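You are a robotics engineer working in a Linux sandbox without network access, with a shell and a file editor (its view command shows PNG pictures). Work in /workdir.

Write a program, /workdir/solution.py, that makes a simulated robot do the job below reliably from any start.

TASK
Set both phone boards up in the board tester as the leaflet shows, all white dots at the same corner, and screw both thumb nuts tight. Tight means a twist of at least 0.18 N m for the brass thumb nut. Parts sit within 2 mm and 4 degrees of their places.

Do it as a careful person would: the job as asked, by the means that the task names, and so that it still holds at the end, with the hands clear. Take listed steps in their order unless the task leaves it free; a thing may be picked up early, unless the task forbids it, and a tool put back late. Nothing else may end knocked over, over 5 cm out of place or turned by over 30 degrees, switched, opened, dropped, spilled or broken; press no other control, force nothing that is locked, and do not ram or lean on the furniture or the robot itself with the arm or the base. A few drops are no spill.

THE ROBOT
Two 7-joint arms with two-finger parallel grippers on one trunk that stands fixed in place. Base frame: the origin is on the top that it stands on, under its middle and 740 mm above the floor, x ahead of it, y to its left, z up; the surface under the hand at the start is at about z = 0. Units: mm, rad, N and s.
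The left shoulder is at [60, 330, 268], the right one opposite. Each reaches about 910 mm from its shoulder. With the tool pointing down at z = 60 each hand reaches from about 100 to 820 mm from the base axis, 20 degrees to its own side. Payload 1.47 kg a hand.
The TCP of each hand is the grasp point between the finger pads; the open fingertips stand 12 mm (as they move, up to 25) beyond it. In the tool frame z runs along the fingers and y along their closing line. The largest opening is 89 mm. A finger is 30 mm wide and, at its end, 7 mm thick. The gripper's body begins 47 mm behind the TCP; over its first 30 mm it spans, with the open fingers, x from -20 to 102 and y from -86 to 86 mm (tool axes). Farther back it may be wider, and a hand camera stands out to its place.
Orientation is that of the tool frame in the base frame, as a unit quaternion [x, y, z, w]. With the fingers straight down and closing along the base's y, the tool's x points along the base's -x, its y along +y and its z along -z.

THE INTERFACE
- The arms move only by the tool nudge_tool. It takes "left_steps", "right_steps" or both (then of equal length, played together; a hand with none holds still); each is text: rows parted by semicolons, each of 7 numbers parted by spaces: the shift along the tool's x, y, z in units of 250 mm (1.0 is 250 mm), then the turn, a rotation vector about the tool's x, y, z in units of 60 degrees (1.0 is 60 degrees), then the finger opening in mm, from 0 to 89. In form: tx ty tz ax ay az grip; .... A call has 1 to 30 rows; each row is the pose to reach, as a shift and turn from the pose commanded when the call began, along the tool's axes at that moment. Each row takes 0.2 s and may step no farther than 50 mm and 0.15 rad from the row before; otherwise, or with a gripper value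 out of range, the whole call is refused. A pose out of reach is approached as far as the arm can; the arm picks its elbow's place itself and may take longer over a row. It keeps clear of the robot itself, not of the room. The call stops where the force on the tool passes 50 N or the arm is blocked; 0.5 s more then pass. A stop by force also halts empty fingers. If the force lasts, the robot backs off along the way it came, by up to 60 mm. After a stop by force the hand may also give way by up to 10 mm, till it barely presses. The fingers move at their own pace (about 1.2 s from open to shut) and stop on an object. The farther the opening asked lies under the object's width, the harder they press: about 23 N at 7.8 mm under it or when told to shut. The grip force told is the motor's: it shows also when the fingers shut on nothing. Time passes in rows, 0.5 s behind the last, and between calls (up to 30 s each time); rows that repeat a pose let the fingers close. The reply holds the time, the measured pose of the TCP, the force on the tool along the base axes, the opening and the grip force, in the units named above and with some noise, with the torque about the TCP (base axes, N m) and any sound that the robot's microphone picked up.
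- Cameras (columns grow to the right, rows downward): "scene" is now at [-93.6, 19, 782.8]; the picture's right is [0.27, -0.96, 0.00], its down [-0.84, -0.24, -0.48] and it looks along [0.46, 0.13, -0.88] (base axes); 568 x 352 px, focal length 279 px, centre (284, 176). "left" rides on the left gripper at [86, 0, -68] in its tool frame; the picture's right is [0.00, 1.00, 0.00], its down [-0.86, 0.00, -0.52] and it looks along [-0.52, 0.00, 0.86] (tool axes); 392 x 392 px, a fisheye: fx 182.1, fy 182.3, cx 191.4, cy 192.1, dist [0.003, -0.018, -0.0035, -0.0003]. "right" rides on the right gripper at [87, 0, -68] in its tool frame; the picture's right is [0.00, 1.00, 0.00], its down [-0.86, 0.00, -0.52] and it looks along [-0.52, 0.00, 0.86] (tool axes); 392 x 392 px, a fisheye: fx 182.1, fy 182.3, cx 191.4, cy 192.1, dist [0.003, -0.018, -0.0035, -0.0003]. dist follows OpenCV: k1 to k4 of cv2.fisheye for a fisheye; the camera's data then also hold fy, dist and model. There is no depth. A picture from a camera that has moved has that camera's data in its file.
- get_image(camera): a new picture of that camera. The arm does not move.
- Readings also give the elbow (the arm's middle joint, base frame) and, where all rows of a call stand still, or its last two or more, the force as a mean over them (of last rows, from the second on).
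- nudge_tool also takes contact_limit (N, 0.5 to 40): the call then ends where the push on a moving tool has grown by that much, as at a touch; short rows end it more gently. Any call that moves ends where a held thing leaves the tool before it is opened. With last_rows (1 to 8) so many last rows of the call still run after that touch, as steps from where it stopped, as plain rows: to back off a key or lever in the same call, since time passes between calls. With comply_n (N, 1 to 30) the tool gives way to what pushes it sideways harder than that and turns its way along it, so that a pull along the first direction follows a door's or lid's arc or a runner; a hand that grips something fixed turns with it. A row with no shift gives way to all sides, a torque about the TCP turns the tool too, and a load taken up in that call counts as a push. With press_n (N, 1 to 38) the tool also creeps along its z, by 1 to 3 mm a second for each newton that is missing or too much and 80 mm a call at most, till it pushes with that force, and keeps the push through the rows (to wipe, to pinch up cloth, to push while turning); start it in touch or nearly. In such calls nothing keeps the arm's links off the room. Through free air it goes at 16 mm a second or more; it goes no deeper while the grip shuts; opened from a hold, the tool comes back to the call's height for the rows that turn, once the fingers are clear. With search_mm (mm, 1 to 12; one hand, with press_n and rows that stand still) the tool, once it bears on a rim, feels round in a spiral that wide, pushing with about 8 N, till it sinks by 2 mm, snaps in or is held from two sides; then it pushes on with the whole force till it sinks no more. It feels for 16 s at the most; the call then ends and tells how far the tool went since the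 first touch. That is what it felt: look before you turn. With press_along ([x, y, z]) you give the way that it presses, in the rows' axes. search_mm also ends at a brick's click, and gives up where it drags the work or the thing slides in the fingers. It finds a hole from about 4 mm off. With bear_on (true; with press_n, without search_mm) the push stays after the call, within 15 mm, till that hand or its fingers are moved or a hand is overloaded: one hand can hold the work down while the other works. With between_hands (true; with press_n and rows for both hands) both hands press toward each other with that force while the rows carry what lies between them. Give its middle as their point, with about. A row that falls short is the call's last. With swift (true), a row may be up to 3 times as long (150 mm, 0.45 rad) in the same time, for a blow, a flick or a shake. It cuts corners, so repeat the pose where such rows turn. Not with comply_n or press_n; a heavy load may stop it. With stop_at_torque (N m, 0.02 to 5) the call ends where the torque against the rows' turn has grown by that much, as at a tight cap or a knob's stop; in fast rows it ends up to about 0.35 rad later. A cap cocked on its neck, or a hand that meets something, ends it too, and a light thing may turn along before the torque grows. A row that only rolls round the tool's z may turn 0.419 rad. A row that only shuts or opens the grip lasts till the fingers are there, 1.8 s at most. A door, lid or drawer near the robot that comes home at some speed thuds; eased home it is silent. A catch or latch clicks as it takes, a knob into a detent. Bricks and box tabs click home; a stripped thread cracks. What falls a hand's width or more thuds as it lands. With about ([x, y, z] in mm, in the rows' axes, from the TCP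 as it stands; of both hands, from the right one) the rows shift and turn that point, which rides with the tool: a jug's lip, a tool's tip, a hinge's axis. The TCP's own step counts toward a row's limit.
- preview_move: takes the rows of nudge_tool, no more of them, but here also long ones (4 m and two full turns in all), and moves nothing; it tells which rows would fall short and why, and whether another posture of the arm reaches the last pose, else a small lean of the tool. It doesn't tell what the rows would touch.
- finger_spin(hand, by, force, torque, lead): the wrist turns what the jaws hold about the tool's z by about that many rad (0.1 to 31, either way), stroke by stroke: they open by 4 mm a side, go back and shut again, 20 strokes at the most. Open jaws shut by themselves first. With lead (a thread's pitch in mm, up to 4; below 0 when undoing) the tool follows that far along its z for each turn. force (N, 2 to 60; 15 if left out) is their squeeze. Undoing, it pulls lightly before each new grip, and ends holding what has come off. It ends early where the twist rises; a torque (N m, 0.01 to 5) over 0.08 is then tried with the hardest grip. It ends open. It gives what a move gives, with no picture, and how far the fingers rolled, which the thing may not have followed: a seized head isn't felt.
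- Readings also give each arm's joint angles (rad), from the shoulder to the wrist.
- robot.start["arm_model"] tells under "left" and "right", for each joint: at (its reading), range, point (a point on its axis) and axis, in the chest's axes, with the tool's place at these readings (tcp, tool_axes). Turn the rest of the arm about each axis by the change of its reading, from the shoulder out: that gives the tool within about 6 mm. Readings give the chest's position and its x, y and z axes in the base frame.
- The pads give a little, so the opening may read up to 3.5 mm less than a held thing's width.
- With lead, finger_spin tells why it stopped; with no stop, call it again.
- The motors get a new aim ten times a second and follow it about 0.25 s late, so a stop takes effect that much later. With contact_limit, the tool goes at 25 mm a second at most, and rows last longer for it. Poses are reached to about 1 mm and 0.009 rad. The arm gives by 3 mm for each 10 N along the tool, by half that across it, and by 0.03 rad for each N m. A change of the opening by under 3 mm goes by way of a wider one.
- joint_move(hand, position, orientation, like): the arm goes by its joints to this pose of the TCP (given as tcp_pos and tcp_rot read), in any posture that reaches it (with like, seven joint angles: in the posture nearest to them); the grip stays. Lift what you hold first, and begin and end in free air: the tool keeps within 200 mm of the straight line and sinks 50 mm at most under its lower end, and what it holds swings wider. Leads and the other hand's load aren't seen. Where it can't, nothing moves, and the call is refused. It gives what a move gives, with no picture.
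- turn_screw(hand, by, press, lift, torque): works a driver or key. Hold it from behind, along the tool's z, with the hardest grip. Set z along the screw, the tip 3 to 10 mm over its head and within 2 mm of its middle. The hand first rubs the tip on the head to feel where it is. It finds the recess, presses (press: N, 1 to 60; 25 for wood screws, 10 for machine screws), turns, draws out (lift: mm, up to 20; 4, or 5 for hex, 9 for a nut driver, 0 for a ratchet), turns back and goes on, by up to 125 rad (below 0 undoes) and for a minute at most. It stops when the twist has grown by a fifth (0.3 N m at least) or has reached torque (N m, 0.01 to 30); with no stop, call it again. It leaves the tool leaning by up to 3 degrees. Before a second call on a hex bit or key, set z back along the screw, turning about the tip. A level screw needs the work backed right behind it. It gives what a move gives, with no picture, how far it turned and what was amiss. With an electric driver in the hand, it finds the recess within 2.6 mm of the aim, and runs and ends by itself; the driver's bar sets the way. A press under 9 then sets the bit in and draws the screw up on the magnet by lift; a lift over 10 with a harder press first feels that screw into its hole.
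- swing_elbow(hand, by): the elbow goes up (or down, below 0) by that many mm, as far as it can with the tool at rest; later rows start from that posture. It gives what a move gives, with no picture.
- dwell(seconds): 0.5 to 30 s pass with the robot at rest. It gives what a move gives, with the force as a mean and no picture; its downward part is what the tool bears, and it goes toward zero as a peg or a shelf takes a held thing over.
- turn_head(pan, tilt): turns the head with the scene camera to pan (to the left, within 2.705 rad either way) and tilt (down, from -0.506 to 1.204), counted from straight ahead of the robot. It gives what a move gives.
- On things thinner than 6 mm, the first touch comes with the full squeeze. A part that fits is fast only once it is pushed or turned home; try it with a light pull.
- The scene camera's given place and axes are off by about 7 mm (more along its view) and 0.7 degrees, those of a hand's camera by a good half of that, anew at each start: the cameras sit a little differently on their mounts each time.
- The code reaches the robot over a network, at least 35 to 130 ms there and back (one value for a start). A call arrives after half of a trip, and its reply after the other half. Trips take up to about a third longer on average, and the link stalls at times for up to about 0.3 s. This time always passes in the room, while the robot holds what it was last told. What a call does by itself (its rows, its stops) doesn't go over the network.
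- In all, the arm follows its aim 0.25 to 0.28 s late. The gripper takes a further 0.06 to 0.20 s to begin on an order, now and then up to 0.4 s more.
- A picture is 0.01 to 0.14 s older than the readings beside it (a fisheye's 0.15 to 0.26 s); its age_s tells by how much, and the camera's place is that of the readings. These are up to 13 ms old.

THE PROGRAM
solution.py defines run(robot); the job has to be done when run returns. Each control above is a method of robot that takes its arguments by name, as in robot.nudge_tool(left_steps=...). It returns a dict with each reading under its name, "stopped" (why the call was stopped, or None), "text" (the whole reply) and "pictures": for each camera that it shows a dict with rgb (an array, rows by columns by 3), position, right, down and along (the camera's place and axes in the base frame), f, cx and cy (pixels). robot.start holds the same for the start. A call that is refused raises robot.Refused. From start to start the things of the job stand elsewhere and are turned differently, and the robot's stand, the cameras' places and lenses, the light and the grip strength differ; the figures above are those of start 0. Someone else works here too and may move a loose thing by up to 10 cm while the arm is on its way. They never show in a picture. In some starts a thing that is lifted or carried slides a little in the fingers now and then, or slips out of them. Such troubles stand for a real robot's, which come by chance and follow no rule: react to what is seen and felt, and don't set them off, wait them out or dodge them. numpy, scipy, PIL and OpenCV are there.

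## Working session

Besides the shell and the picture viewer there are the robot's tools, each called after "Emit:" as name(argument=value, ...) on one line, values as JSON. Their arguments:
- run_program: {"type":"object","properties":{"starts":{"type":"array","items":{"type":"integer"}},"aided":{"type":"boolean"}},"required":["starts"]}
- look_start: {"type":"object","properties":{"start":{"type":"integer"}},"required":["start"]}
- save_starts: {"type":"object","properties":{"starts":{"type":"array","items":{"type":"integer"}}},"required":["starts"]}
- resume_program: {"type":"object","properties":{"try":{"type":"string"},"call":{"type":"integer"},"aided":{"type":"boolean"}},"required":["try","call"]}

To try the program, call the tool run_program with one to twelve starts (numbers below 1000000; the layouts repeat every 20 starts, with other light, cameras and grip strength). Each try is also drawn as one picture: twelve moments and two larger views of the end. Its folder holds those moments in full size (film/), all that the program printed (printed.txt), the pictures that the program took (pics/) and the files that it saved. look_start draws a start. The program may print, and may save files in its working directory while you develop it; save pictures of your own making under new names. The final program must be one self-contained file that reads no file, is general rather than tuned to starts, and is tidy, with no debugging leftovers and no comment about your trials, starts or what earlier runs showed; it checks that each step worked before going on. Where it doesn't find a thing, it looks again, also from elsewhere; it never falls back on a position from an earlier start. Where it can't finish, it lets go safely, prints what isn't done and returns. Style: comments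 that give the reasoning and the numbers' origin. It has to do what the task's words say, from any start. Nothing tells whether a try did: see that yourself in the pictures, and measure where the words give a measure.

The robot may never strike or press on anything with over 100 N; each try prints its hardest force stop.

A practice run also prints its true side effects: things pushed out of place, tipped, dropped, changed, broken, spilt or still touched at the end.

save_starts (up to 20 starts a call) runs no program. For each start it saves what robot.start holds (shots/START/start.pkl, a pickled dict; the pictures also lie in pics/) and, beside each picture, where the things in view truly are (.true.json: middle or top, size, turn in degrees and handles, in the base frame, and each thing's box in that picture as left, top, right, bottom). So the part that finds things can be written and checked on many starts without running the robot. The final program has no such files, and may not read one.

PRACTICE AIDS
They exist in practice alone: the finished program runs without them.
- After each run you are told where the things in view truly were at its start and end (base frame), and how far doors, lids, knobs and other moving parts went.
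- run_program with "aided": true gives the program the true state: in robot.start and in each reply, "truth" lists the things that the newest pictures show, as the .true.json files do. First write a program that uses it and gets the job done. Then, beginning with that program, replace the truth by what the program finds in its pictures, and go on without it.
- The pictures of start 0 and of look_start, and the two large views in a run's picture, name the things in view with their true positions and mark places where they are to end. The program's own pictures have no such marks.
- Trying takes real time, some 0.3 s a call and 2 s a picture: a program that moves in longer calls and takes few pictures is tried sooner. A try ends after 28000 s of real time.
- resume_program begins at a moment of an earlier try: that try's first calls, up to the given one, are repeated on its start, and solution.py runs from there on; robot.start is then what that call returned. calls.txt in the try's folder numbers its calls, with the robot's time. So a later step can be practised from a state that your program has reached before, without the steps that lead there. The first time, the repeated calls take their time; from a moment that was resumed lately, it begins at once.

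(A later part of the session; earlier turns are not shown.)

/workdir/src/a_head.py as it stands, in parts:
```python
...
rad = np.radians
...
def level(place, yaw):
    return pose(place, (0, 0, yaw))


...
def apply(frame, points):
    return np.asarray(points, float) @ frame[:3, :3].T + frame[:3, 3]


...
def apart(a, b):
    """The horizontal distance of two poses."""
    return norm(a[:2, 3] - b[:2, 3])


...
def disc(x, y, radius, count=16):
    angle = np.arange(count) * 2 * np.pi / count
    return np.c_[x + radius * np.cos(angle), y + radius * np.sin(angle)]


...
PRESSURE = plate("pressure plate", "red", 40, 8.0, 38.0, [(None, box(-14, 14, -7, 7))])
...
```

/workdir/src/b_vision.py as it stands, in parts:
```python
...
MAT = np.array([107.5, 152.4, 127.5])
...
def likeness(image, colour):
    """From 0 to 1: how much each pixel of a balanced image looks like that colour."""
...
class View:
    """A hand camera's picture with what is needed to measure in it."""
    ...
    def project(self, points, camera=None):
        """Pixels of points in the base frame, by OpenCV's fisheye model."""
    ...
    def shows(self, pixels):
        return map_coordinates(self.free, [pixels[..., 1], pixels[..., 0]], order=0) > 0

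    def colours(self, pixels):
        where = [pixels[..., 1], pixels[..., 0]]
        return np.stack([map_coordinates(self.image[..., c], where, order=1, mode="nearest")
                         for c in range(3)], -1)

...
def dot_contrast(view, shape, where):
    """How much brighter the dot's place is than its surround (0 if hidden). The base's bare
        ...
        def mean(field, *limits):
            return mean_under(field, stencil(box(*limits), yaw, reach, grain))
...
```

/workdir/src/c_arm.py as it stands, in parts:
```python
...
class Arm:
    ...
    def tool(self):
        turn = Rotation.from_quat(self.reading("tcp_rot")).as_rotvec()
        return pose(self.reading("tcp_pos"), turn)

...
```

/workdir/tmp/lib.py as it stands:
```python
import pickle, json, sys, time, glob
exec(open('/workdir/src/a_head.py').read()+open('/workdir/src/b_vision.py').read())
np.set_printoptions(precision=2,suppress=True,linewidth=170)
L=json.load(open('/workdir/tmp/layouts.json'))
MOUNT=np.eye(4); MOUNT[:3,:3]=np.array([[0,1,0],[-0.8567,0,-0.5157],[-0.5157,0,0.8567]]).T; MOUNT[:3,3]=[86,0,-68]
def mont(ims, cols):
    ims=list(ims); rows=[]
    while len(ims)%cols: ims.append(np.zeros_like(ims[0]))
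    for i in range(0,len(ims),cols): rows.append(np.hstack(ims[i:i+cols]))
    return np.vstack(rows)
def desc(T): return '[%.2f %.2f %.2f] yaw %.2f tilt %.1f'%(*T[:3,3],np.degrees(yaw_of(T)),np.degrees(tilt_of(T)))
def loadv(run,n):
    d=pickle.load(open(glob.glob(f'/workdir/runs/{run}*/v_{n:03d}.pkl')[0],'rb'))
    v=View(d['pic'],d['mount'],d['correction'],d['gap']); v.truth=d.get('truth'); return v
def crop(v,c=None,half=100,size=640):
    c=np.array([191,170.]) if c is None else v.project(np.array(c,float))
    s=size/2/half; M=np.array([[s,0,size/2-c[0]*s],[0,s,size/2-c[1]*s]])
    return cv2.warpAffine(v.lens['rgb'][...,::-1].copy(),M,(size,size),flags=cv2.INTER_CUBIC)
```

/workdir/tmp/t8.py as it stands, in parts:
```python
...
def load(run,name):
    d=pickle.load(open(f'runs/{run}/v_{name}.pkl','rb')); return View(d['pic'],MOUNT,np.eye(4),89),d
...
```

```bash
cd /workdir && for d in runs/01[2-7]*; do echo == $d; grep -E "OFF (signal|logic)|>> coax|feel from" $d/printed.txt | grep -B1 -A1 -E "coax" | grep -v '^--' | cut -c1-170; done; grep -E "OFF (signal|logic)" runs/01[2-7]*/printed.txt | cut -c1-170
```

```text
== runs/012_start0
== runs/012_start1
== runs/013_start0
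== runs/013_start1
== runs/014_start17
== runs/014_start5
== runs/015_start2
== runs/015_start7
== runs/016_start17
 119.5 OFF signal board [1.48 0.48 0.00] yaw 1.60 tilt 0.0 q 0.83  TRUE [335.0, 130.0] yaw -116.0 tilt 4 z [26.0, 33.0]
 119.5 >> coax  
 130.9 #120   feel from [-0.69 -0.34 14.03] TOUCH miss [0.71 0.16 3.33] rot [-0.04 -0.16  0.14] z 56.5 F [0.0, -0.4, 0.4] gap 2.4
 139.0 OFF signal board [1.32 0.10 0.00] yaw 1.04 tilt 0.0 q 0.89  TRUE [335.0, 131.0] yaw -117.0 tilt 4 z [26.0, 33.0]
 139.0 >> coax  
 150.6 #136   feel from [ 0.35  0.1  14.94] TOUCH miss [-0.25  0.5   2.14] rot [ 0.39  0.24 -0.3 ] z 56.5 F [-0.1, 0.0, 0.9] gap 3.6
== runs/016_start7
 140.3 OFF signal board [-2.99 -0.94 -0.00] yaw 0.99 tilt 0.0 q 0.49  TRUE [420.0, 70.0] yaw -21.0 tilt 4 z [26.0, 33.0]
 140.3 >> coax  
 151.7 #133   feel from [-0.15  0.05 14.54] TOUCH miss [ 0.75 -0.65  6.54] rot [-0.07  0.25  0.05] z 56.8 F [0.0, 0.8, 0.4] gap 4.5
 257.2 OFF logic board [-0.89 2.13 0.00] yaw -0.31 tilt 0.0 q 0.91  TRUE [417.0, 73.0] yaw -21.0 tilt 7 z [35.0, 43.0]
 257.2 >> coax  
 268.7 #238   feel from [-0.52 -0.34 14.73] TOUCH miss [ 0.88 -0.04  2.53] rot [-0.02 -0.11  0.27] z 66.1 F [-0.6, -0.1, 0.5] gap 3.7
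 277.1 OFF logic board [-0.41 -0.84 0.00] yaw 1.76 tilt 0.0 q 0.82  TRUE [416.0, 72.0] yaw -21.0 tilt 0 z [35.0, 38.0]
 277.1 >> coax  
 288.8 #254   feel from [-0.18  0.2  15.22] TOUCH miss [ 0.62 -0.4   2.52] rot [ 0.09 -0.13 -0.11] z 62.8 F [-0.4, -0.4, 0.4] gap 2.8
== runs/017_start15
== runs/017_start16
 301.8 OFF logic board [-0.79 0.20 0.00] yaw 0.50 tilt 0.0 q 0.80  TRUE [237.0, 190.0] yaw 151.0 tilt 0 z [35.0, 38.0]
 301.8 >> coax  
 313.0 #260   feel from [-0.79  0.3  15.21] free miss [ 0.21 -0.    0.81] rot [ 0.03  0.11 -0.35] z 66.4 F [-0.6, -1.0, 0.0] gap 4.7
 321.1 OFF logic board [-0.16 0.06 0.00] yaw -0.37 tilt 0.0 q 0.74  TRUE [236.0, 191.0] yaw 151.0 tilt 0 z [35.0, 38.0]
 321.1 >> coax  
 332.0 #276   feel from [ 0.19  0.2  14.62] TOUCH miss [-0.21 -0.4   2.92] rot [ 0.11 -0.03  0.09] z 62.9 F [-0.1, 0.1, 0.2] gap 0.0
== runs/017_start17
 217.7 OFF logic board [-0.41 0.00 0.00] yaw 0.35 tilt 0.0 q 0.74  TRUE [335.0, 132.0] yaw -118.0 tilt 0 z [35.0, 38.0]
 217.7 >> coax  
 228.4 #215   feel from [-0.35 -0.2  14.71] free miss [0.45 0.9  0.81] rot [-0.06  0.1  -0.11] z 64.5 F [0.3, 0.0, -0.2] gap 3.5
== runs/017_start3
runs/012_start0/printed.txt: 125.2 OFF signal board [-0.24 -0.18 26.00] yaw 0.04 tilt 0.0 q 0.99
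runs/012_start0/printed.txt: 231.1 OFF logic board [2.54 -0.21 35.00] yaw -0.22 tilt 0.0 q 0.54
runs/012_start0/printed.txt: 247.5 OFF logic board [5.64 -0.30 35.00] yaw 0.85 tilt 0.0 q 0.64
runs/012_start0/printed.txt: 265.1 OFF logic board [-0.40 -0.28 35.00] yaw 1.10 tilt 0.0 q 0.52
runs/012_start0/printed.txt: 276.4 OFF logic board [-0.22 -0.30 35.00] yaw 0.95 tilt 0.0 q 0.55
runs/012_start0/printed.txt: 292.6 OFF logic board [2.84 -0.31 35.00] yaw 0.58 tilt 0.0 q 0.68
runs/012_start0/printed.txt: 314.9 OFF logic board [2.40 -0.46 35.00] yaw 0.08 tilt 0.0 q 0.73
runs/012_start0/printed.txt: 331.9 OFF logic board [0.65 0.81 35.00] yaw -1.29 tilt 0.0 q 0.43
runs/013_start0/printed.txt: 147.1 OFF signal board [-0.34 -0.00 0.00] yaw -0.27 tilt 0.0 q 0.99 | free [-0.40 -0.01 0.20] yaw -0.37 tilt 2.2 q 0.99
runs/013_start0/printed.txt: 254.7 OFF logic board [-0.05 0.29 0.00] yaw 0.11 tilt 0.0 q 0.95 | free [-2.73 0.55 7.18] yaw -0.14 tilt 5.7 q 0.90
runs/013_start1/printed.txt: 130.3 OFF signal board [0.09 0.24 -0.00] yaw -0.18 tilt 0.0 q 1.00 | free [0.09 0.26 0.37] yaw -0.23 tilt 1.6 q 1.00
runs/013_start1/printed.txt: 228.0 OFF logic board [0.27 0.08 0.00] yaw -0.17 tilt 0.0 q 0.89 | free [1.07 0.15 1.84] yaw -0.12 tilt 0.2 q 0.89
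runs/015_start2/printed.txt: 140.3 OFF signal board [-0.16 -0.12 0.00] yaw -0.22 tilt 0.0 q 1.00  TRUE [133.0, 94.0] yaw 91.0 tilt 0 z [26.0, 29.0]
runs/015_start2/printed.txt: 253.5 OFF logic board [0.06 0.06 0.00] yaw 0.42 tilt 0.0 q 0.81  TRUE [132.0, 94.0] yaw 92.0 tilt 0 z [35.0, 38.0]
runs/016_start17/printed.txt: 119.5 OFF signal board [1.48 0.48 0.00] yaw 1.60 tilt 0.0 q 0.83  TRUE [335.0, 130.0] yaw -116.0 tilt 4 z [26.0, 33.0]
runs/016_start17/printed.txt: 139.0 OFF signal board [1.32 0.10 0.00] yaw 1.04 tilt 0.0 q 0.89  TRUE [335.0, 131.0] yaw -117.0 tilt 4 z [26.0, 33.0]
runs/016_start17/printed.txt: 158.9 OFF signal board [-0.17 -0.27 0.00] yaw -0.06 tilt 0.0 q 0.99  TRUE [335.0, 133.0] yaw -118.0 tilt 0 z [26.0, 29.0]
runs/016_start17/printed.txt: 244.4 OFF logic board [0.13 -0.07 0.00] yaw -0.13 tilt 0.0 q 0.82  TRUE [335.0, 132.0] yaw -118.0 tilt 0 z [35.0, 38.0]
runs/016_start17/printed.txt: 606.7 OFF logic board [0.31 -0.24 0.00] yaw 0.02 tilt 0.0 q 0.83  TRUE [335.0, 133.0] yaw -118.0 tilt 0 z [35.0, 38.0]
runs/016_start17/printed.txt: 720.5 OFF logic board [0.58 -0.15 0.00] yaw 0.21 tilt 0.0 q 0.95  TRUE [335.0, 133.0] yaw -118.0 tilt 0 z [35.0, 38.0]
runs/016_start7/printed.txt: 140.3 OFF signal board [-2.99 -0.94 -0.00] yaw 0.99 tilt 0.0 q 0.49  TRUE [420.0, 70.0] yaw -21.0 tilt 4 z [26.0, 33.0]
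runs/016_start7/printed.txt: 161.3 OFF signal board [-0.24 -0.07 0.00] yaw 0.18 tilt 0.0 q 1.00  TRUE [416.0, 73.0] yaw -21.0 tilt 0 z [26.0, 29.0]
runs/016_start7/printed.txt: 257.2 OFF logic board [-0.89 2.13 0.00] yaw -0.31 tilt 0.0 q 0.91  TRUE [417.0, 73.0] yaw -21.0 tilt 7 z [35.0, 43.0]
runs/016_start7/printed.txt: 277.1 OFF logic board [-0.41 -0.84 0.00] yaw 1.76 tilt 0.0 q 0.82  TRUE [416.0, 72.0] yaw -21.0 tilt 0 z [35.0, 38.0]
runs/016_start7/printed.txt: 296.8 OFF logic board [-0.23 0.46 0.00] yaw -0.22 tilt 0.0 q 0.84  TRUE [416.0, 73.0] yaw -21.0 tilt 0 z [35.0, 38.0]
runs/017_start16/printed.txt: 186.8 OFF signal board [-0.55 -0.13 -0.00] yaw 0.48 tilt 0.0 q 0.99  TRUE [239.0, 190.0] yaw 152.0 tilt 0 z [26.0, 29.0]
runs/017_start16/printed.txt: 301.8 OFF logic board [-0.79 0.20 0.00] yaw 0.50 tilt 0.0 q 0.80  TRUE [237.0, 190.0] yaw 151.0 tilt 0 z [35.0, 38.0]
runs/017_start16/printed.txt: 321.1 OFF logic board [-0.16 0.06 0.00] yaw -0.37 tilt 0.0 q 0.74  TRUE [236.0, 191.0] yaw 151.0 tilt 0 z [35.0, 38.0]
runs/017_start16/printed.txt: 339.3 OFF logic board [-0.22 -0.23 0.00] yaw -0.55 tilt 0.0 q 0.86  TRUE [236.0, 191.0] yaw 151.0 tilt 0 z [35.0, 38.0]
runs/017_start17/printed.txt: 121.2 OFF signal board [-0.07 -0.33 0.00] yaw -0.24 tilt 0.0 q 0.97  TRUE [335.0, 132.0] yaw -118.0 tilt 0 z [26.0, 29.0]
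runs/017_start17/printed.txt: 217.7 OFF logic board [-0.41 0.00 0.00] yaw 0.35 tilt 0.0 q 0.74  TRUE [335.0, 132.0] yaw -118.0 tilt 0 z [35.0, 38.0]
runs/017_start17/printed.txt: 236.1 OFF logic board [-0.15 -0.22 0.00] yaw 0.03 tilt 0.0 q 0.79  TRUE [335.0, 133.0] yaw -118.0 tilt 0 z [35.0, 38.0]
runs/017_start3/printed.txt: 124.3 OFF signal board [-0.26 -0.02 0.00] yaw -0.20 tilt 0.0 q 0.99  TRUE [267.0, 105.0] yaw -160.0 tilt 0 z [26.0, 29.0]
runs/017_start3/printed.txt: 220.1 OFF logic board [-0.12 -0.47 0.00] yaw 0.81 tilt 0.0 q 0.82  TRUE [268.0, 104.0] yaw -160.0 tilt 0 z [35.0, 38.0]
```

```bash
cd /workdir && grep -nE "look |TRUE.*tilt 1[0-9][0-9]" runs/016_start17/printed.txt | tail -30 | cut -c1-190; cat > tmp/t23.py <<'EOF'
from lib import *
ims=[]
for run,n,c in [('017_start15',12,(365,205,2)),('017_start15',18,(365,205,2)),('017_start15',17,(365,205,2)),('017_start17',24,(236,321,17)),('017_start17',26,(236,321,17)),('017_start17',21,(335,133,37))]:
    ims.append(crop(loadv(run,n),c,90,480))
cv2.imwrite('/workdir/tmp/a.png',mont(ims,3))
EOF
python3 tmp/t23.py
```

```text
510: 684.0    measure pressure plate [335.23 131.78 39.37] yaw 62.26 tilt 0.0 q 0.81 n 107 TRUE [335.0, 132.0] yaw -118.0 tilt 180 z [38.0, 46.0] 
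527: 717.6 #810 look 57 left [312.5 82.6 100.1] yaw 63.1 lean [-0.2  0. ] j7 130 elbow z 550
531: 720.5 #819 look 58 left [318.3 100.0 99.0] yaw 62.1 lean [-0.3  0.1] j7 128 elbow z 547
538: 728.5 #830 look 59 left [211.0 428.3 99.5] yaw -96.5 lean [-0.5  0.8] j7 -80 elbow z 247
540: 728.5    measure pressure plate [185.97 380.55 26.90] yaw 78.58 tilt 21.1 q 0.55 n 55 TRUE [179.0, 388.0] yaw 76.0 tilt 180 z [0.0, 8.0] 
542: 728.5    measure pressure plate [179.63 387.03 0.75] yaw 76.40 tilt 0.0 q 0.00 n 0 TRUE [179.0, 388.0] yaw 76.0 tilt 180 z [0.0, 8.0] 
544: 728.5    measure pressure plate [179.63 387.03 0.75] yaw 76.40 tilt 0.0 q 0.00 n 0 TRUE [179.0, 388.0] yaw 76.0 tilt 180 z [0.0, 8.0] 
550: 734.3 #838 look 60 left [225.4 422.5 98.6] yaw -92.1 lean [0.1 0. ] j7 -72 elbow z 264
552: 734.3    measure pressure plate [179.50 386.69 1.08] yaw 76.35 tilt 0.0 q 0.00 n 0 TRUE [179.0, 388.0] yaw 76.0 tilt 180 z [0.0, 8.0] 
554: 734.3    measure pressure plate [179.49 386.70 1.05] yaw 76.37 tilt 0.0 q 0.00 n 0 TRUE [179.0, 388.0] yaw 76.0 tilt 180 z [0.0, 8.0] 
556: 734.3    measure pressure plate [190.81 380.07 31.49] yaw 75.44 tilt 18.3 q 0.00 n 0 TRUE [179.0, 388.0] yaw 76.0 tilt 180 z [0.0, 8.0] 
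559: 742.1 #844 look 61 left [266.0 -92.6 259.6] yaw -119.3 lean [ 0.  19.9] j7 -47 elbow z 535
560: 745.6 #849 look 62 left [439.2 -36.3 259.5] yaw -98.8 lean [ 0.2 20.1] j7 -47 elbow z 531
561: 750.0 #854 look 63 left [413.4 317.0 256.9] yaw -59.3 lean [-0.5 20.2] j7 -33 elbow z 454
562: 753.6 #859 look 64 left [232.6 173.2 261.7] yaw -100.8 lean [-0.1 19.8] j7 -43 elbow z 400
580: 762.1 #880 look 65 left [181.2 387.1 99.9] yaw -108.0 lean [ 0.2 30. ] j7 -125 elbow z 453
582: 762.1    measure pressure plate [179.68 387.94 1.01] yaw 76.24 tilt 0.0 q 0.00 n 0 TRUE [179.0, 388.0] yaw 76.0 tilt 180 z [0.0, 8.0] 
584: 762.1    measure pressure plate [179.68 387.94 1.01] yaw 76.24 tilt 0.0 q 0.00 n 0 TRUE [179.0, 388.0] yaw 76.0 tilt 180 z [0.0, 8.0] 
586: 762.1    measure pressure plate [179.73 387.93 0.71] yaw 76.23 tilt 0.8 q 0.00 n 0 TRUE [179.0, 388.0] yaw 76.0 tilt 180 z [0.0, 8.0] 
596: 768.5 #896 look 66 left [176.1 419.7 98.9] yaw 168.2 lean [-0.1 15. ] j7 -172 elbow z 354
598: 768.5    measure pressure plate [179.49 387.82 0.65] yaw 76.24 tilt 0.0 q 0.99 n 84 TRUE [179.0, 388.0] yaw 76.0 tilt 180 z [0.0, 8.0] 
599: 768.5    fit_edges pressure plate [179.78 387.67 0.00] yaw 76.25 tilt 0.0 q 0.99 n 84 TRUE [179.0, 388.0] yaw 76.0 tilt 180 z [0.0, 8.0] 
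648: 782.6 #964 look 67 right [206.0 -130.7 260.4] yaw -4.9 lean [ 0. 20.] j7 31 elbow z 364
650: 787.6 #970 look 68 right [399.1 -73.5 260.7] yaw -18.2 lean [-0.3 20.2] j7 73 elbow z 565
651: 792.0 #975 look 69 right [385.8 279.2 257.2] yaw 7.2 lean [-0.1 19.8] j7 69 elbow z 466
652: 795.9 #980 look 70 right [191.1 123.5 260.9] yaw 17.9 lean [ 0.1 20. ] j7 71 elbow z 562
662: 807.2 #995 look 71 left [187.7 384.6 100.2] yaw -108.1 lean [ 0.2 15.1] j7 -111 elbow z 370
664: 807.2    measure pressure plate [179.52 387.32 0.97] yaw 76.36 tilt 0.0 q 0.00 n 0 TRUE [179.0, 388.0] yaw 76.0 tilt 180 z [0.0, 8.0] 
666: 807.2    measure pressure plate [179.52 387.32 0.98] yaw 76.35 tilt 0.0 q 0.00 n 0 TRUE [179.0, 388.0] yaw 76.0 tilt 180 z [0.0, 8.0] 
668: 807.2    measure pressure plate [179.67 387.37 0.61] yaw 76.32 tilt 1.4 q 0.00 n 0 TRUE [179.0, 388.0] yaw 76.0 tilt 180 z [0.0, 8.0] 
```

View /workdir/tmp/a.png

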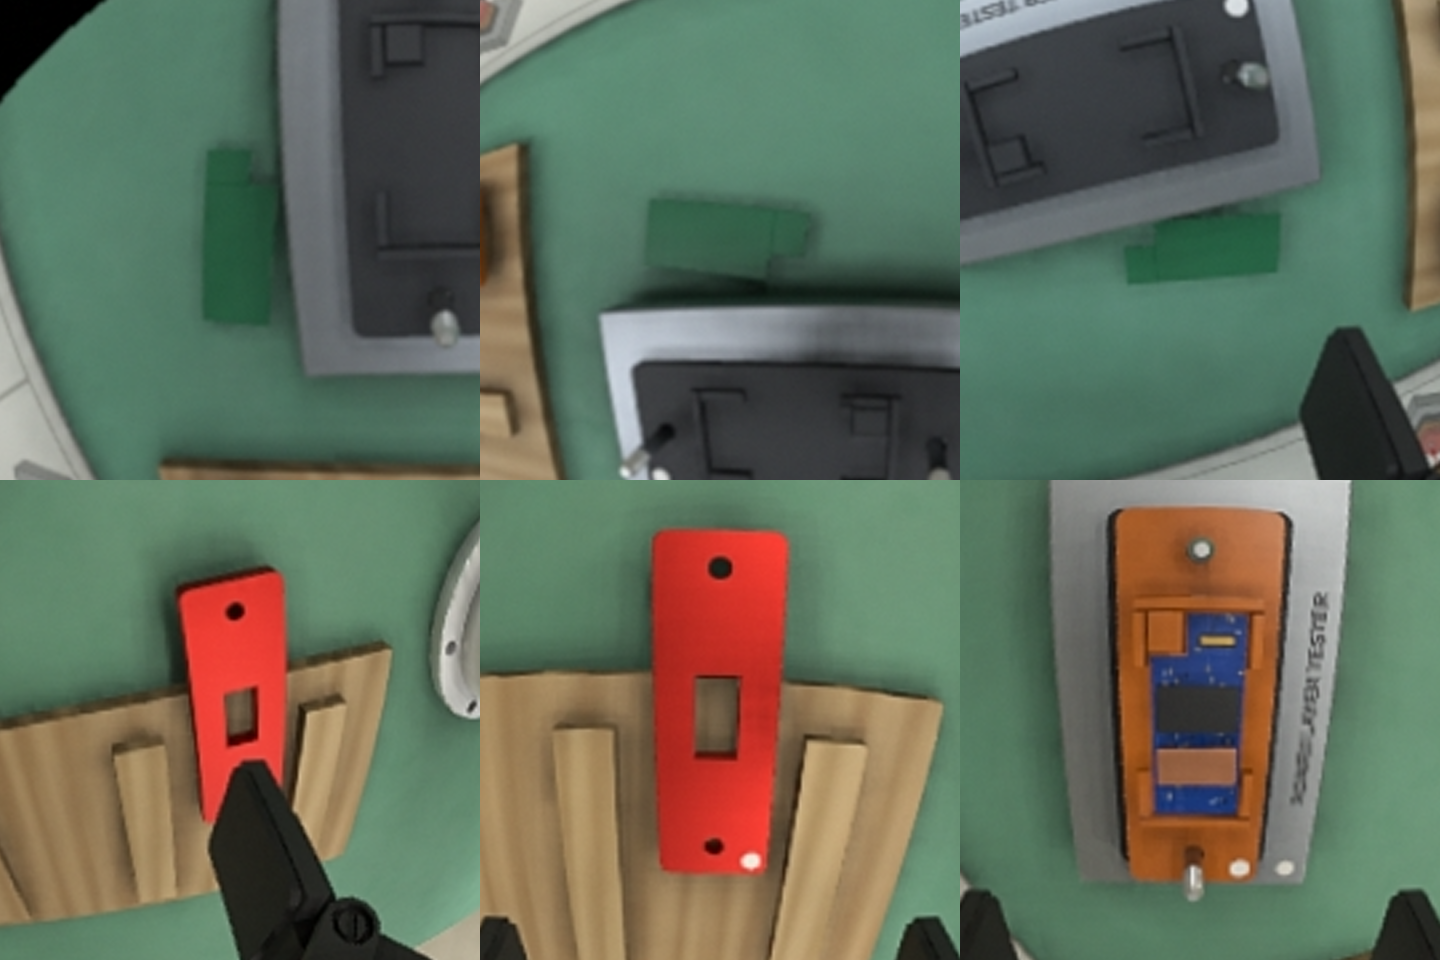

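```bash
cd /workdir && sed -n 500,512p runs/016_start17/printed.txt | cut -c1-160; cat > tmp/t24.py <<'EOF'
from lib import *
ims=[]
for run,n,c in [('016_start17',66,(179,388,8)),('016_start17',65,(179,388,8)),('016_start17',54,(335,132,46))]:
    v=loadv(run,n); ims.append(crop(v,c,90,480))
for run,n in [('017_start15',12),('017_start15',18),('017_start15',17),('017_start15',15),('017_start15',14)]:
    v=loadv(run,n); w=level((365,205,2.7),rad(-97))
    c=v.colours(v.project(apply(w,[(x,y,0) for x in range(-24,14,4) for y in (-7,0,7)]))); s=c/c.sum(1,keepdims=True)
    print(n,s.mean(0).round(3).tolist(),s.std(0).round(3).tolist(),c.sum(1).mean()/MAT.sum())
v=loadv('016_start17',66)
for yaw in (76.2,-103.8):
    w=level((179.6,387.7,0),rad(yaw)); print(dot_contrast(v,PRESSURE,w))
    for r in (1.5,5.2):
        px=v.project(apply(w,[(x,y,8) for x,y in disc(*PRESSURE.dot,r,8)])); print(v.colours(px).min(-1).round(),v.shows(px))
cv2.imwrite('/workdir/tmp/a.png',mont(ims,3))
EOF
python3 tmp/t24.py; python3 -c "
import pickle
s=pickle.load(open('shots/0/start.pkl','rb'))
for j in s['arm_model']['left']['joints'] if 'joints' in s['arm_model']['left'] else s['arm_model']['left']: print(j)
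"
```

```text
 678.7    spot pressure plate ['0.91 [335.13 132.64]', '0.14 [299.13  44.64]', '0.13 [453.13 206.64]', '0.12 [413.13  12.64]']
 678.7    measure pressure plate [335.36 131.84 39.58] yaw 62.31 tilt 0.0 q 0.81 n 107 TRUE [335.0, 132.0] yaw -118.0 tilt 180 z [38.0, 46.0] 
 678.7 >> sits pressure plate
 681.4 #772 look 55 left [353.0 164.7 99.5] yaw -117.7 lean [0. 0.] j7 -59 elbow z 532
 681.4    fit_edges tester base [335.21 132.32 0.21] yaw -117.98 tilt 0.0 q 0.90 n 111 TRUE [335.0, 133.0] yaw -118.0 tilt 0 z [0.0, 58.0] 
 681.4 OFF pressure plate [0.36 0.26 0.00] yaw 0.11 tilt 0.0 q 0.67 dot -0.10 TRUE [335.0, 132.0] yaw -118.0 tilt 180 z [38.0, 46.0]
 681.4    fit_edges pressure plate [335.27 131.88 38.21] yaw -117.87 tilt 0.0 q 0.67 n 89 TRUE [335.0, 132.0] yaw -118.0 tilt 180 z [38.0, 46.0] 
 681.4 << sits False
 684.0 #780 look 56 left [352.2 164.5 100.3] yaw -117.7 lean [0. 0.] j7 -59 elbow z 534
 684.0    spot pressure plate ['0.90 [335.36 131.84]', '0.13 [299.36  43.84]', '0.13 [453.36 207.84]', '0.11 [413.36  11.84]']
 684.0    measure pressure plate [335.23 131.78 39.37] yaw 62.26 tilt 0.0 q 0.81 n 107 TRUE [335.0, 132.0] yaw -118.0 tilt 180 z [38.0, 46.0] 
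 684.0 >> take pressure plate  
 686.1   grip 54.0 gap 53.5 force 0.1 F [-1.1, 0.3, 0.0] z 100.8
12 [0.21199999749660492, 0.46700000762939453, 0.32100000977516174] [0.003000000026077032, 0.004000000189989805, 0.0020000000949949026] 0.5502581264040922
18 [0.25099998712539673, 0.4230000078678131, 0.32499998807907104] [0.008999999612569809, 0.008999999612569809, 0.0010000000474974513] 0.6764849031100768
17 [0.20100000500679016, 0.4790000021457672, 0.3199999928474426] [0.004000000189989805, 0.004000000189989805, 0.0020000000949949026] 0.568739340117006
15 [0.21799999475479126, 0.4580000042915344, 0.3230000138282776] [0.003000000026077032, 0.003000000026077032, 0.0020000000949949026] 0.5714786748142666
14 [0.2160000056028366, 0.46299999952316284, 0.32199999690055847] [0.004000000189989805, 0.003000000026077032, 0.0020000000949949026] 0.5503230373085192
0.0
[32. 32. 32. 31. 31. 33. 33. 34.] [False False False False False False False False]
[31. 32. 33. 35. 51. 38. 46. 33.] [False False  True False False False False False]
-0.111435056
[31. 30. 29. 30. 30. 30. 32. 32.] [ True  True  True  True  True  True  True  True]
[30. 29. 27. 30. 46. 37. 38. 33.] [ True  True  True  True  True  True  True  True]
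at
range
point
axis
slides
tcp
tool_axes
```

View /workdir/tmp/a.png

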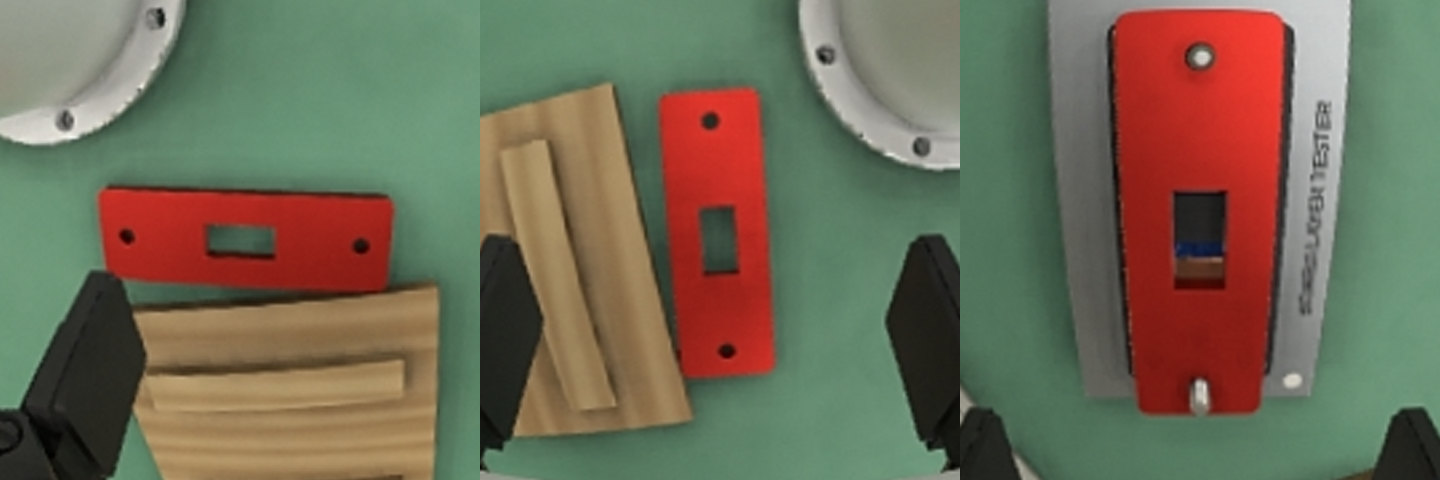

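```bash
cd /workdir && cat > tmp/t25.py <<'EOF'
from lib import *
import os
# chroma of the signal board's top side in close views and start pictures
for run in sorted(glob.glob('/workdir/runs/01[3-7]*')):
    for f in sorted(glob.glob(run+'/v_*.pkl')):
        d=pickle.load(open(f,'rb'))
        t=[t for t in d['truth'] or [] if 'signal' in t['name']]
        if not t or t[0]['tilt']>3: continue
        t=t[0]; v=View(d['pic'],d['mount'],d['correction'],d['gap'])
        w=level((*t['centre'][:2],t['foot_top_z'][0]),rad(t['yaw']))
        if apart(v.camera,w)>60 or v.tool[2,3]<90 or d['gap']<80: continue
        c=v.colours(v.project(apply(w,[(x,y,1.2) for x in (-27,16,22,26) for y in (-8,-4,0)]))); s=c/c.sum(1,keepdims=True)
        print(os.path.basename(run),f[-7:-4],'%.3f %.3f'%tuple(s.mean(0)[:2]),'sd %.3f'%s.std(0)[0],'b %.2f'%(c.sum(1).mean()/MAT.sum()),'green %.2f mat %.2f'%(likeness(c,'green').mean(),likeness(c,'mat').mean()))
EOF
python3 tmp/t25.py; cat tmp/t22.py; ls shots shots/0 shots/0/pics; python3 -c "
import pickle,numpy as np
s=pickle.load(open('shots/0/start.pkl','rb'))
print(np.round(s['arm_model']['left']['range'],2)); print(np.round(s['arm_model']['left']['point']))
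"
```

```text
013_start0 010 0.259 0.451 sd 0.070 b 0.54 green 0.64 mat 0.09
013_start0 013 0.250 0.453 sd 0.061 b 0.51 green 0.64 mat 0.08
013_start0 018 0.512 0.319 sd 0.036 b 0.89 green 0.01 mat 0.00
013_start0 022 0.193 0.282 sd 0.034 b 0.64 green 0.04 mat 0.00
013_start0 027 0.653 0.168 sd 0.215 b 0.49 green 0.01 mat 0.00
013_start1 010 0.245 0.461 sd 0.069 b 0.57 green 0.56 mat 0.06
013_start1 013 0.294 0.411 sd 0.057 b 0.69 green 0.74 mat 0.42
013_start1 018 0.531 0.307 sd 0.010 b 0.80 green 0.00 mat 0.00
013_start1 022 0.285 0.299 sd 0.074 b 0.77 green 0.04 mat 0.01
013_start1 026 0.715 0.160 sd 0.005 b 0.77 green 0.00 mat 0.00
014_start17 005 0.292 0.404 sd 0.046 b 0.91 green 0.63 mat 0.40
014_start17 016 0.221 0.476 sd 0.080 b 0.55 green 0.53 mat 0.05
014_start5 006 0.272 0.430 sd 0.048 b 0.71 green 0.81 mat 0.16
014_start5 020 0.278 0.428 sd 0.062 b 0.59 green 0.78 mat 0.27
015_start2 009 0.256 0.448 sd 0.073 b 0.63 green 0.58 mat 0.06
015_start2 011 0.288 0.414 sd 0.053 b 0.68 green 0.73 mat 0.25
015_start2 015 0.492 0.317 sd 0.036 b 1.03 green 0.01 mat 0.00
015_start2 018 0.221 0.283 sd 0.029 b 0.70 green 0.05 mat 0.01
015_start2 021 0.628 0.178 sd 0.138 b 0.58 green 0.01 mat 0.00
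015_start2 036 0.671 0.158 sd 0.131 b 0.56 green 0.00 mat 0.00
015_start2 037 0.637 0.167 sd 0.138 b 0.53 green 0.00 mat 0.00
015_start2 041 0.681 0.170 sd 0.007 b 1.01 green 0.00 mat 0.00
015_start2 042 0.687 0.168 sd 0.007 b 0.97 green 0.00 mat 0.00
015_start2 043 0.685 0.168 sd 0.008 b 0.97 green 0.00 mat 0.00
015_start2 044 0.686 0.168 sd 0.008 b 0.96 green 0.00 mat 0.00
015_start2 045 0.656 0.158 sd 0.156 b 0.50 green 0.00 mat 0.00
015_start2 046 0.665 0.152 sd 0.164 b 0.52 green 0.00 mat 0.00
015_start7 003 0.322 0.386 sd 0.043 b 0.86 green 0.42 mat 0.14
016_start17 008 0.247 0.450 sd 0.065 b 0.65 green 0.65 mat 0.13
016_start17 012 0.254 0.447 sd 0.084 b 0.62 green 0.53 mat 0.14
016_start17 015 0.533 0.314 sd 0.040 b 0.93 green 0.00 mat 0.00
016_start17 018 0.235 0.291 sd 0.089 b 0.77 green 0.04 mat 0.00
016_start17 043 0.704 0.163 sd 0.008 b 0.69 green 0.00 mat 0.00
016_start17 044 0.717 0.157 sd 0.012 b 0.68 green 0.00 mat 0.00
016_start17 045 0.710 0.159 sd 0.009 b 0.67 green 0.00 mat 0.00
016_start17 046 0.710 0.159 sd 0.009 b 0.68 green 0.00 mat 0.00
016_start17 047 0.231 0.291 sd 0.060 b 0.73 green 0.05 mat 0.01
016_start17 048 0.242 0.293 sd 0.080 b 0.83 green 0.03 mat 0.00
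016_start17 053 0.703 0.162 sd 0.011 b 0.70 green 0.00 mat 0.00
016_start17 054 0.706 0.162 sd 0.011 b 0.71 green 0.00 mat 0.00
016_start17 055 0.705 0.162 sd 0.010 b 0.71 green 0.00 mat 0.00
016_start17 056 0.708 0.160 sd 0.010 b 0.71 green 0.00 mat 0.00
016_start17 057 0.228 0.291 sd 0.072 b 0.65 green 0.04 mat 0.01
016_start17 058 0.257 0.301 sd 0.054 b 0.93 green 0.07 mat 0.02
016_start7 009 0.254 0.449 sd 0.076 b 0.60 green 0.55 mat 0.07
016_start7 012 0.293 0.408 sd 0.042 b 0.66 green 0.75 mat 0.49
016_start7 016 0.522 0.310 sd 0.040 b 0.92 green 0.01 mat 0.00
016_start7 019 0.289 0.303 sd 0.060 b 0.92 green 0.06 mat 0.01
016_start7 020 0.276 0.297 sd 0.069 b 0.82 green 0.05 mat 0.01
016_start7 021 0.276 0.298 sd 0.070 b 0.82 green 0.05 mat 0.01
016_start7 024 0.710 0.158 sd 0.014 b 0.73 green 0.00 mat 0.00
016_start7 028 0.695 0.164 sd 0.034 b 0.57 green 0.00 mat 0.00
016_start7 029 0.702 0.161 sd 0.032 b 0.57 green 0.00 mat 0.00
016_start7 033 0.712 0.156 sd 0.012 b 0.71 green 0.00 mat 0.00
016_start7 034 0.715 0.155 sd 0.012 b 0.69 green 0.00 mat 0.00
016_start7 035 0.709 0.159 sd 0.010 b 0.69 green 0.00 mat 0.00
016_start7 036 0.710 0.157 sd 0.012 b 0.70 green 0.00 mat 0.00
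016_start7 037 0.711 0.158 sd 0.013 b 0.69 green 0.00 mat 0.00
016_start7 038 0.715 0.155 sd 0.012 b 0.68 green 0.00 mat 0.00
016_start7 039 0.713 0.156 sd 0.012 b 0.70 green 0.00 mat 0.00
016_start7 040 0.720 0.153 sd 0.013 b 0.69 green 0.00 mat 0.00
016_start7 041 0.714 0.155 sd 0.011 b 0.69 green 0.00 mat 0.00
016_start7 042 0.711 0.157 sd 0.012 b 0.69 green 0.00 mat 0.00
016_start7 043 0.708 0.159 sd 0.011 b 0.69 green 0.00 mat 0.00
016_start7 044 0.718 0.154 sd 0.012 b 0.69 green 0.00 mat 0.00
016_start7 045 0.715 0.154 sd 0.013 b 0.69 green 0.00 mat 0.00
016_start7 046 0.712 0.157 sd 0.011 b 0.68 green 0.00 mat 0.00
016_start7 047 0.718 0.154 sd 0.014 b 0.69 green 0.00 mat 0.00
016_start7 048 0.709 0.158 sd 0.012 b 0.69 green 0.00 mat 0.00
016_start7 049 0.706 0.159 sd 0.011 b 0.69 green 0.00 mat 0.00
016_start7 050 0.714 0.156 sd 0.011 b 0.69 green 0.00 mat 0.00
016_start7 051 0.716 0.154 sd 0.013 b 0.69 green 0.00 mat 0.00
016_start7 052 0.714 0.156 sd 0.011 b 0.69 green 0.00 mat 0.00
016_start7 053 0.713 0.156 sd 0.010 b 0.68 green 0.00 mat 0.00
016_start7 054 0.718 0.154 sd 0.013 b 0.70 green 0.00 mat 0.00
016_start7 055 0.713 0.156 sd 0.012 b 0.69 green 0.00 mat 0.00
016_start7 056 0.713 0.156 sd 0.011 b 0.69 green 0.00 mat 0.00
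016_start7 057 0.706 0.160 sd 0.010 b 0.70 green 0.00 mat 0.00
016_start7 058 0.711 0.157 sd 0.012 b 0.69 green 0.00 mat 0.00
016_start7 059 0.713 0.156 sd 0.010 b 0.69 green 0.00 mat 0.00
016_start7 060 0.707 0.159 sd 0.012 b 0.70 green 0.00 mat 0.00
016_start7 061 0.715 0.155 sd 0.013 b 0.69 green 0.00 mat 0.00
016_start7 062 0.718 0.153 sd 0.012 b 0.69 green 0.00 mat 0.00
016_start7 063 0.710 0.158 sd 0.011 b 0.70 green 0.00 mat 0.00
016_start7 064 0.712 0.157 sd 0.012 b 0.69 green 0.00 mat 0.00
016_start7 065 0.718 0.153 sd 0.014 b 0.69 green 0.00 mat 0.00
016_start7 066 0.711 0.156 sd 0.010 b 0.69 green 0.00 mat 0.00
016_start7 067 0.710 0.157 sd 0.011 b 0.69 green 0.00 mat 0.00
016_start7 068 0.713 0.157 sd 0.010 b 0.69 green 0.00 mat 0.00
016_start7 069 0.708 0.158 sd 0.011 b 0.70 green 0.00 mat 0.00
016_start7 070 0.715 0.156 sd 0.011 b 0.69 green 0.00 mat 0.00
016_start7 071 0.717 0.154 sd 0.011 b 0.69 green 0.00 mat 0.00
016_start7 072 0.721 0.152 sd 0.013 b 0.70 green 0.00 mat 0.00
016_start7 073 0.715 0.155 sd 0.012 b 0.69 green 0.00 mat 0.00
016_start7 074 0.710 0.158 sd 0.012 b 0.70 green 0.00 mat 0.00
017_start15 010 0.258 0.442 sd 0.071 b 0.71 green 0.60 mat 0.13
017_start16 010 0.279 0.434 sd 0.083 b 0.65 green 0.50 mat 0.17
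017_start16 013 0.280 0.432 sd 0.074 b 0.66 green 0.58 mat 0.11
017_start16 016 0.299 0.400 sd 0.057 b 0.81 green 0.60 mat 0.37
017_start16 021 0.488 0.315 sd 0.018 b 1.04 green 0.01 mat 0.00
017_start16 025 0.250 0.292 sd 0.037 b 0.74 green 0.06 mat 0.01
017_start16 026 0.261 0.297 sd 0.025 b 0.81 green 0.07 mat 0.01
017_start16 027 0.255 0.294 sd 0.025 b 0.75 green 0.06 mat 0.01
017_start16 028 0.267 0.293 sd 0.062 b 0.79 green 0.05 mat 0.01
017_start16 029 0.240 0.293 sd 0.076 b 0.79 green 0.04 mat 0.01
017_start16 030 0.258 0.295 sd 0.077 b 0.85 green 0.04 mat 0.01
017_start16 031 0.269 0.294 sd 0.041 b 0.82 green 0.06 mat 0.01
017_start16 035 0.672 0.169 sd 0.177 b 0.59 green 0.00 mat 0.00
017_start17 009 0.245 0.456 sd 0.053 b 0.62 green 0.70 mat 0.08
017_start17 012 0.252 0.448 sd 0.083 b 0.60 green 0.54 mat 0.18
017_start17 016 0.543 0.311 sd 0.022 b 0.87 green 0.00 mat 0.00
017_start17 020 0.250 0.291 sd 0.083 b 0.87 green 0.03 mat 0.00
017_start17 021 0.280 0.294 sd 0.091 b 0.76 green 0.04 mat 0.00
017_start17 031 0.653 0.144 sd 0.215 b 0.49 green 0.00 mat 0.00
017_start3 009 0.267 0.435 sd 0.072 b 0.70 green 0.63 mat 0.11
017_start3 012 0.266 0.436 sd 0.066 b 0.64 green 0.72 mat 0.09
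017_start3 016 0.555 0.313 sd 0.016 b 0.83 green 0.00 mat 0.00
017_start3 020 0.271 0.294 sd 0.088 b 0.82 green 0.04 mat 0.00
017_start3 024 0.711 0.159 sd 0.008 b 0.63 green 0.00 mat 0.00
from lib import *
import re
def cases(run):
    n=None; seen=set()
    for l in open(f'runs/{run}/printed.txt'):
        m=re.search(r'look (\d+) ',l)
        if m: n=int(m[1])
        m=re.search(r'   measure (\w+ \w+) ',l)
        if m and n not in seen and 'base' not in m[1]:
            seen.add(n); yield n,[x for x in STACK if x.name==m[1]][0]
for run in sys.argv[1:]:
  for n,sh in cases(run):
    v=loadv(run,n); t=[t for t in v.truth if sh.name in t['name']]
    if not t: continue
    t=t[0]; x,y,z=t['centre']; t0=time.time()
    sp=spot(v,sh,(x-140,x+140,y-140,y+140),(17 if z<30 else 35)+sh.top,lambda P:True)
    f=measure(v,sh,sp[0][1]); h=apply(f.where,[(a,b,c) for a,b in sh.outline for c in (0,max(sh.top,2.7))])[:,2]
    print(run[4:],n,sh.name[:5],desc(f.where),'z %.1f..%.1f q %.2f n %d'%(h.min(),h.max(),f.quality,f.count),'| T',t['centre'][:2],t['yaw'],t['tilt'],t['foot_top_z'],'%.1fs'%(time.time()-t0))
shots:
0
1
10
11
12
13
14
15
16
17
18
19
2
3
4
5
6
7
8
9

shots/0:
pics
start.pkl

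shots/0/pics:
000_left.json
000_left.png
000_left.true.json
000_right.json
000_right.png
000_right.true.json
000_scene.json
000_scene.png
000_scene.true.json
[[-3.05  3.05]
 [-2.02  2.06]
 [-3.05  3.05]
 [-0.05  3.16]
 [-3.05  3.05]
 [-1.66  3.11]
 [-3.05  3.05]]
[[ 60. 330.   0.]
 [ 60. 330.   0.]
 [  8. 420. 274.]
 [ 48. 390. 291.]
 [318. 165. 285.]
 [318. 165. 285.]
 [374. 115. 188.]]
```

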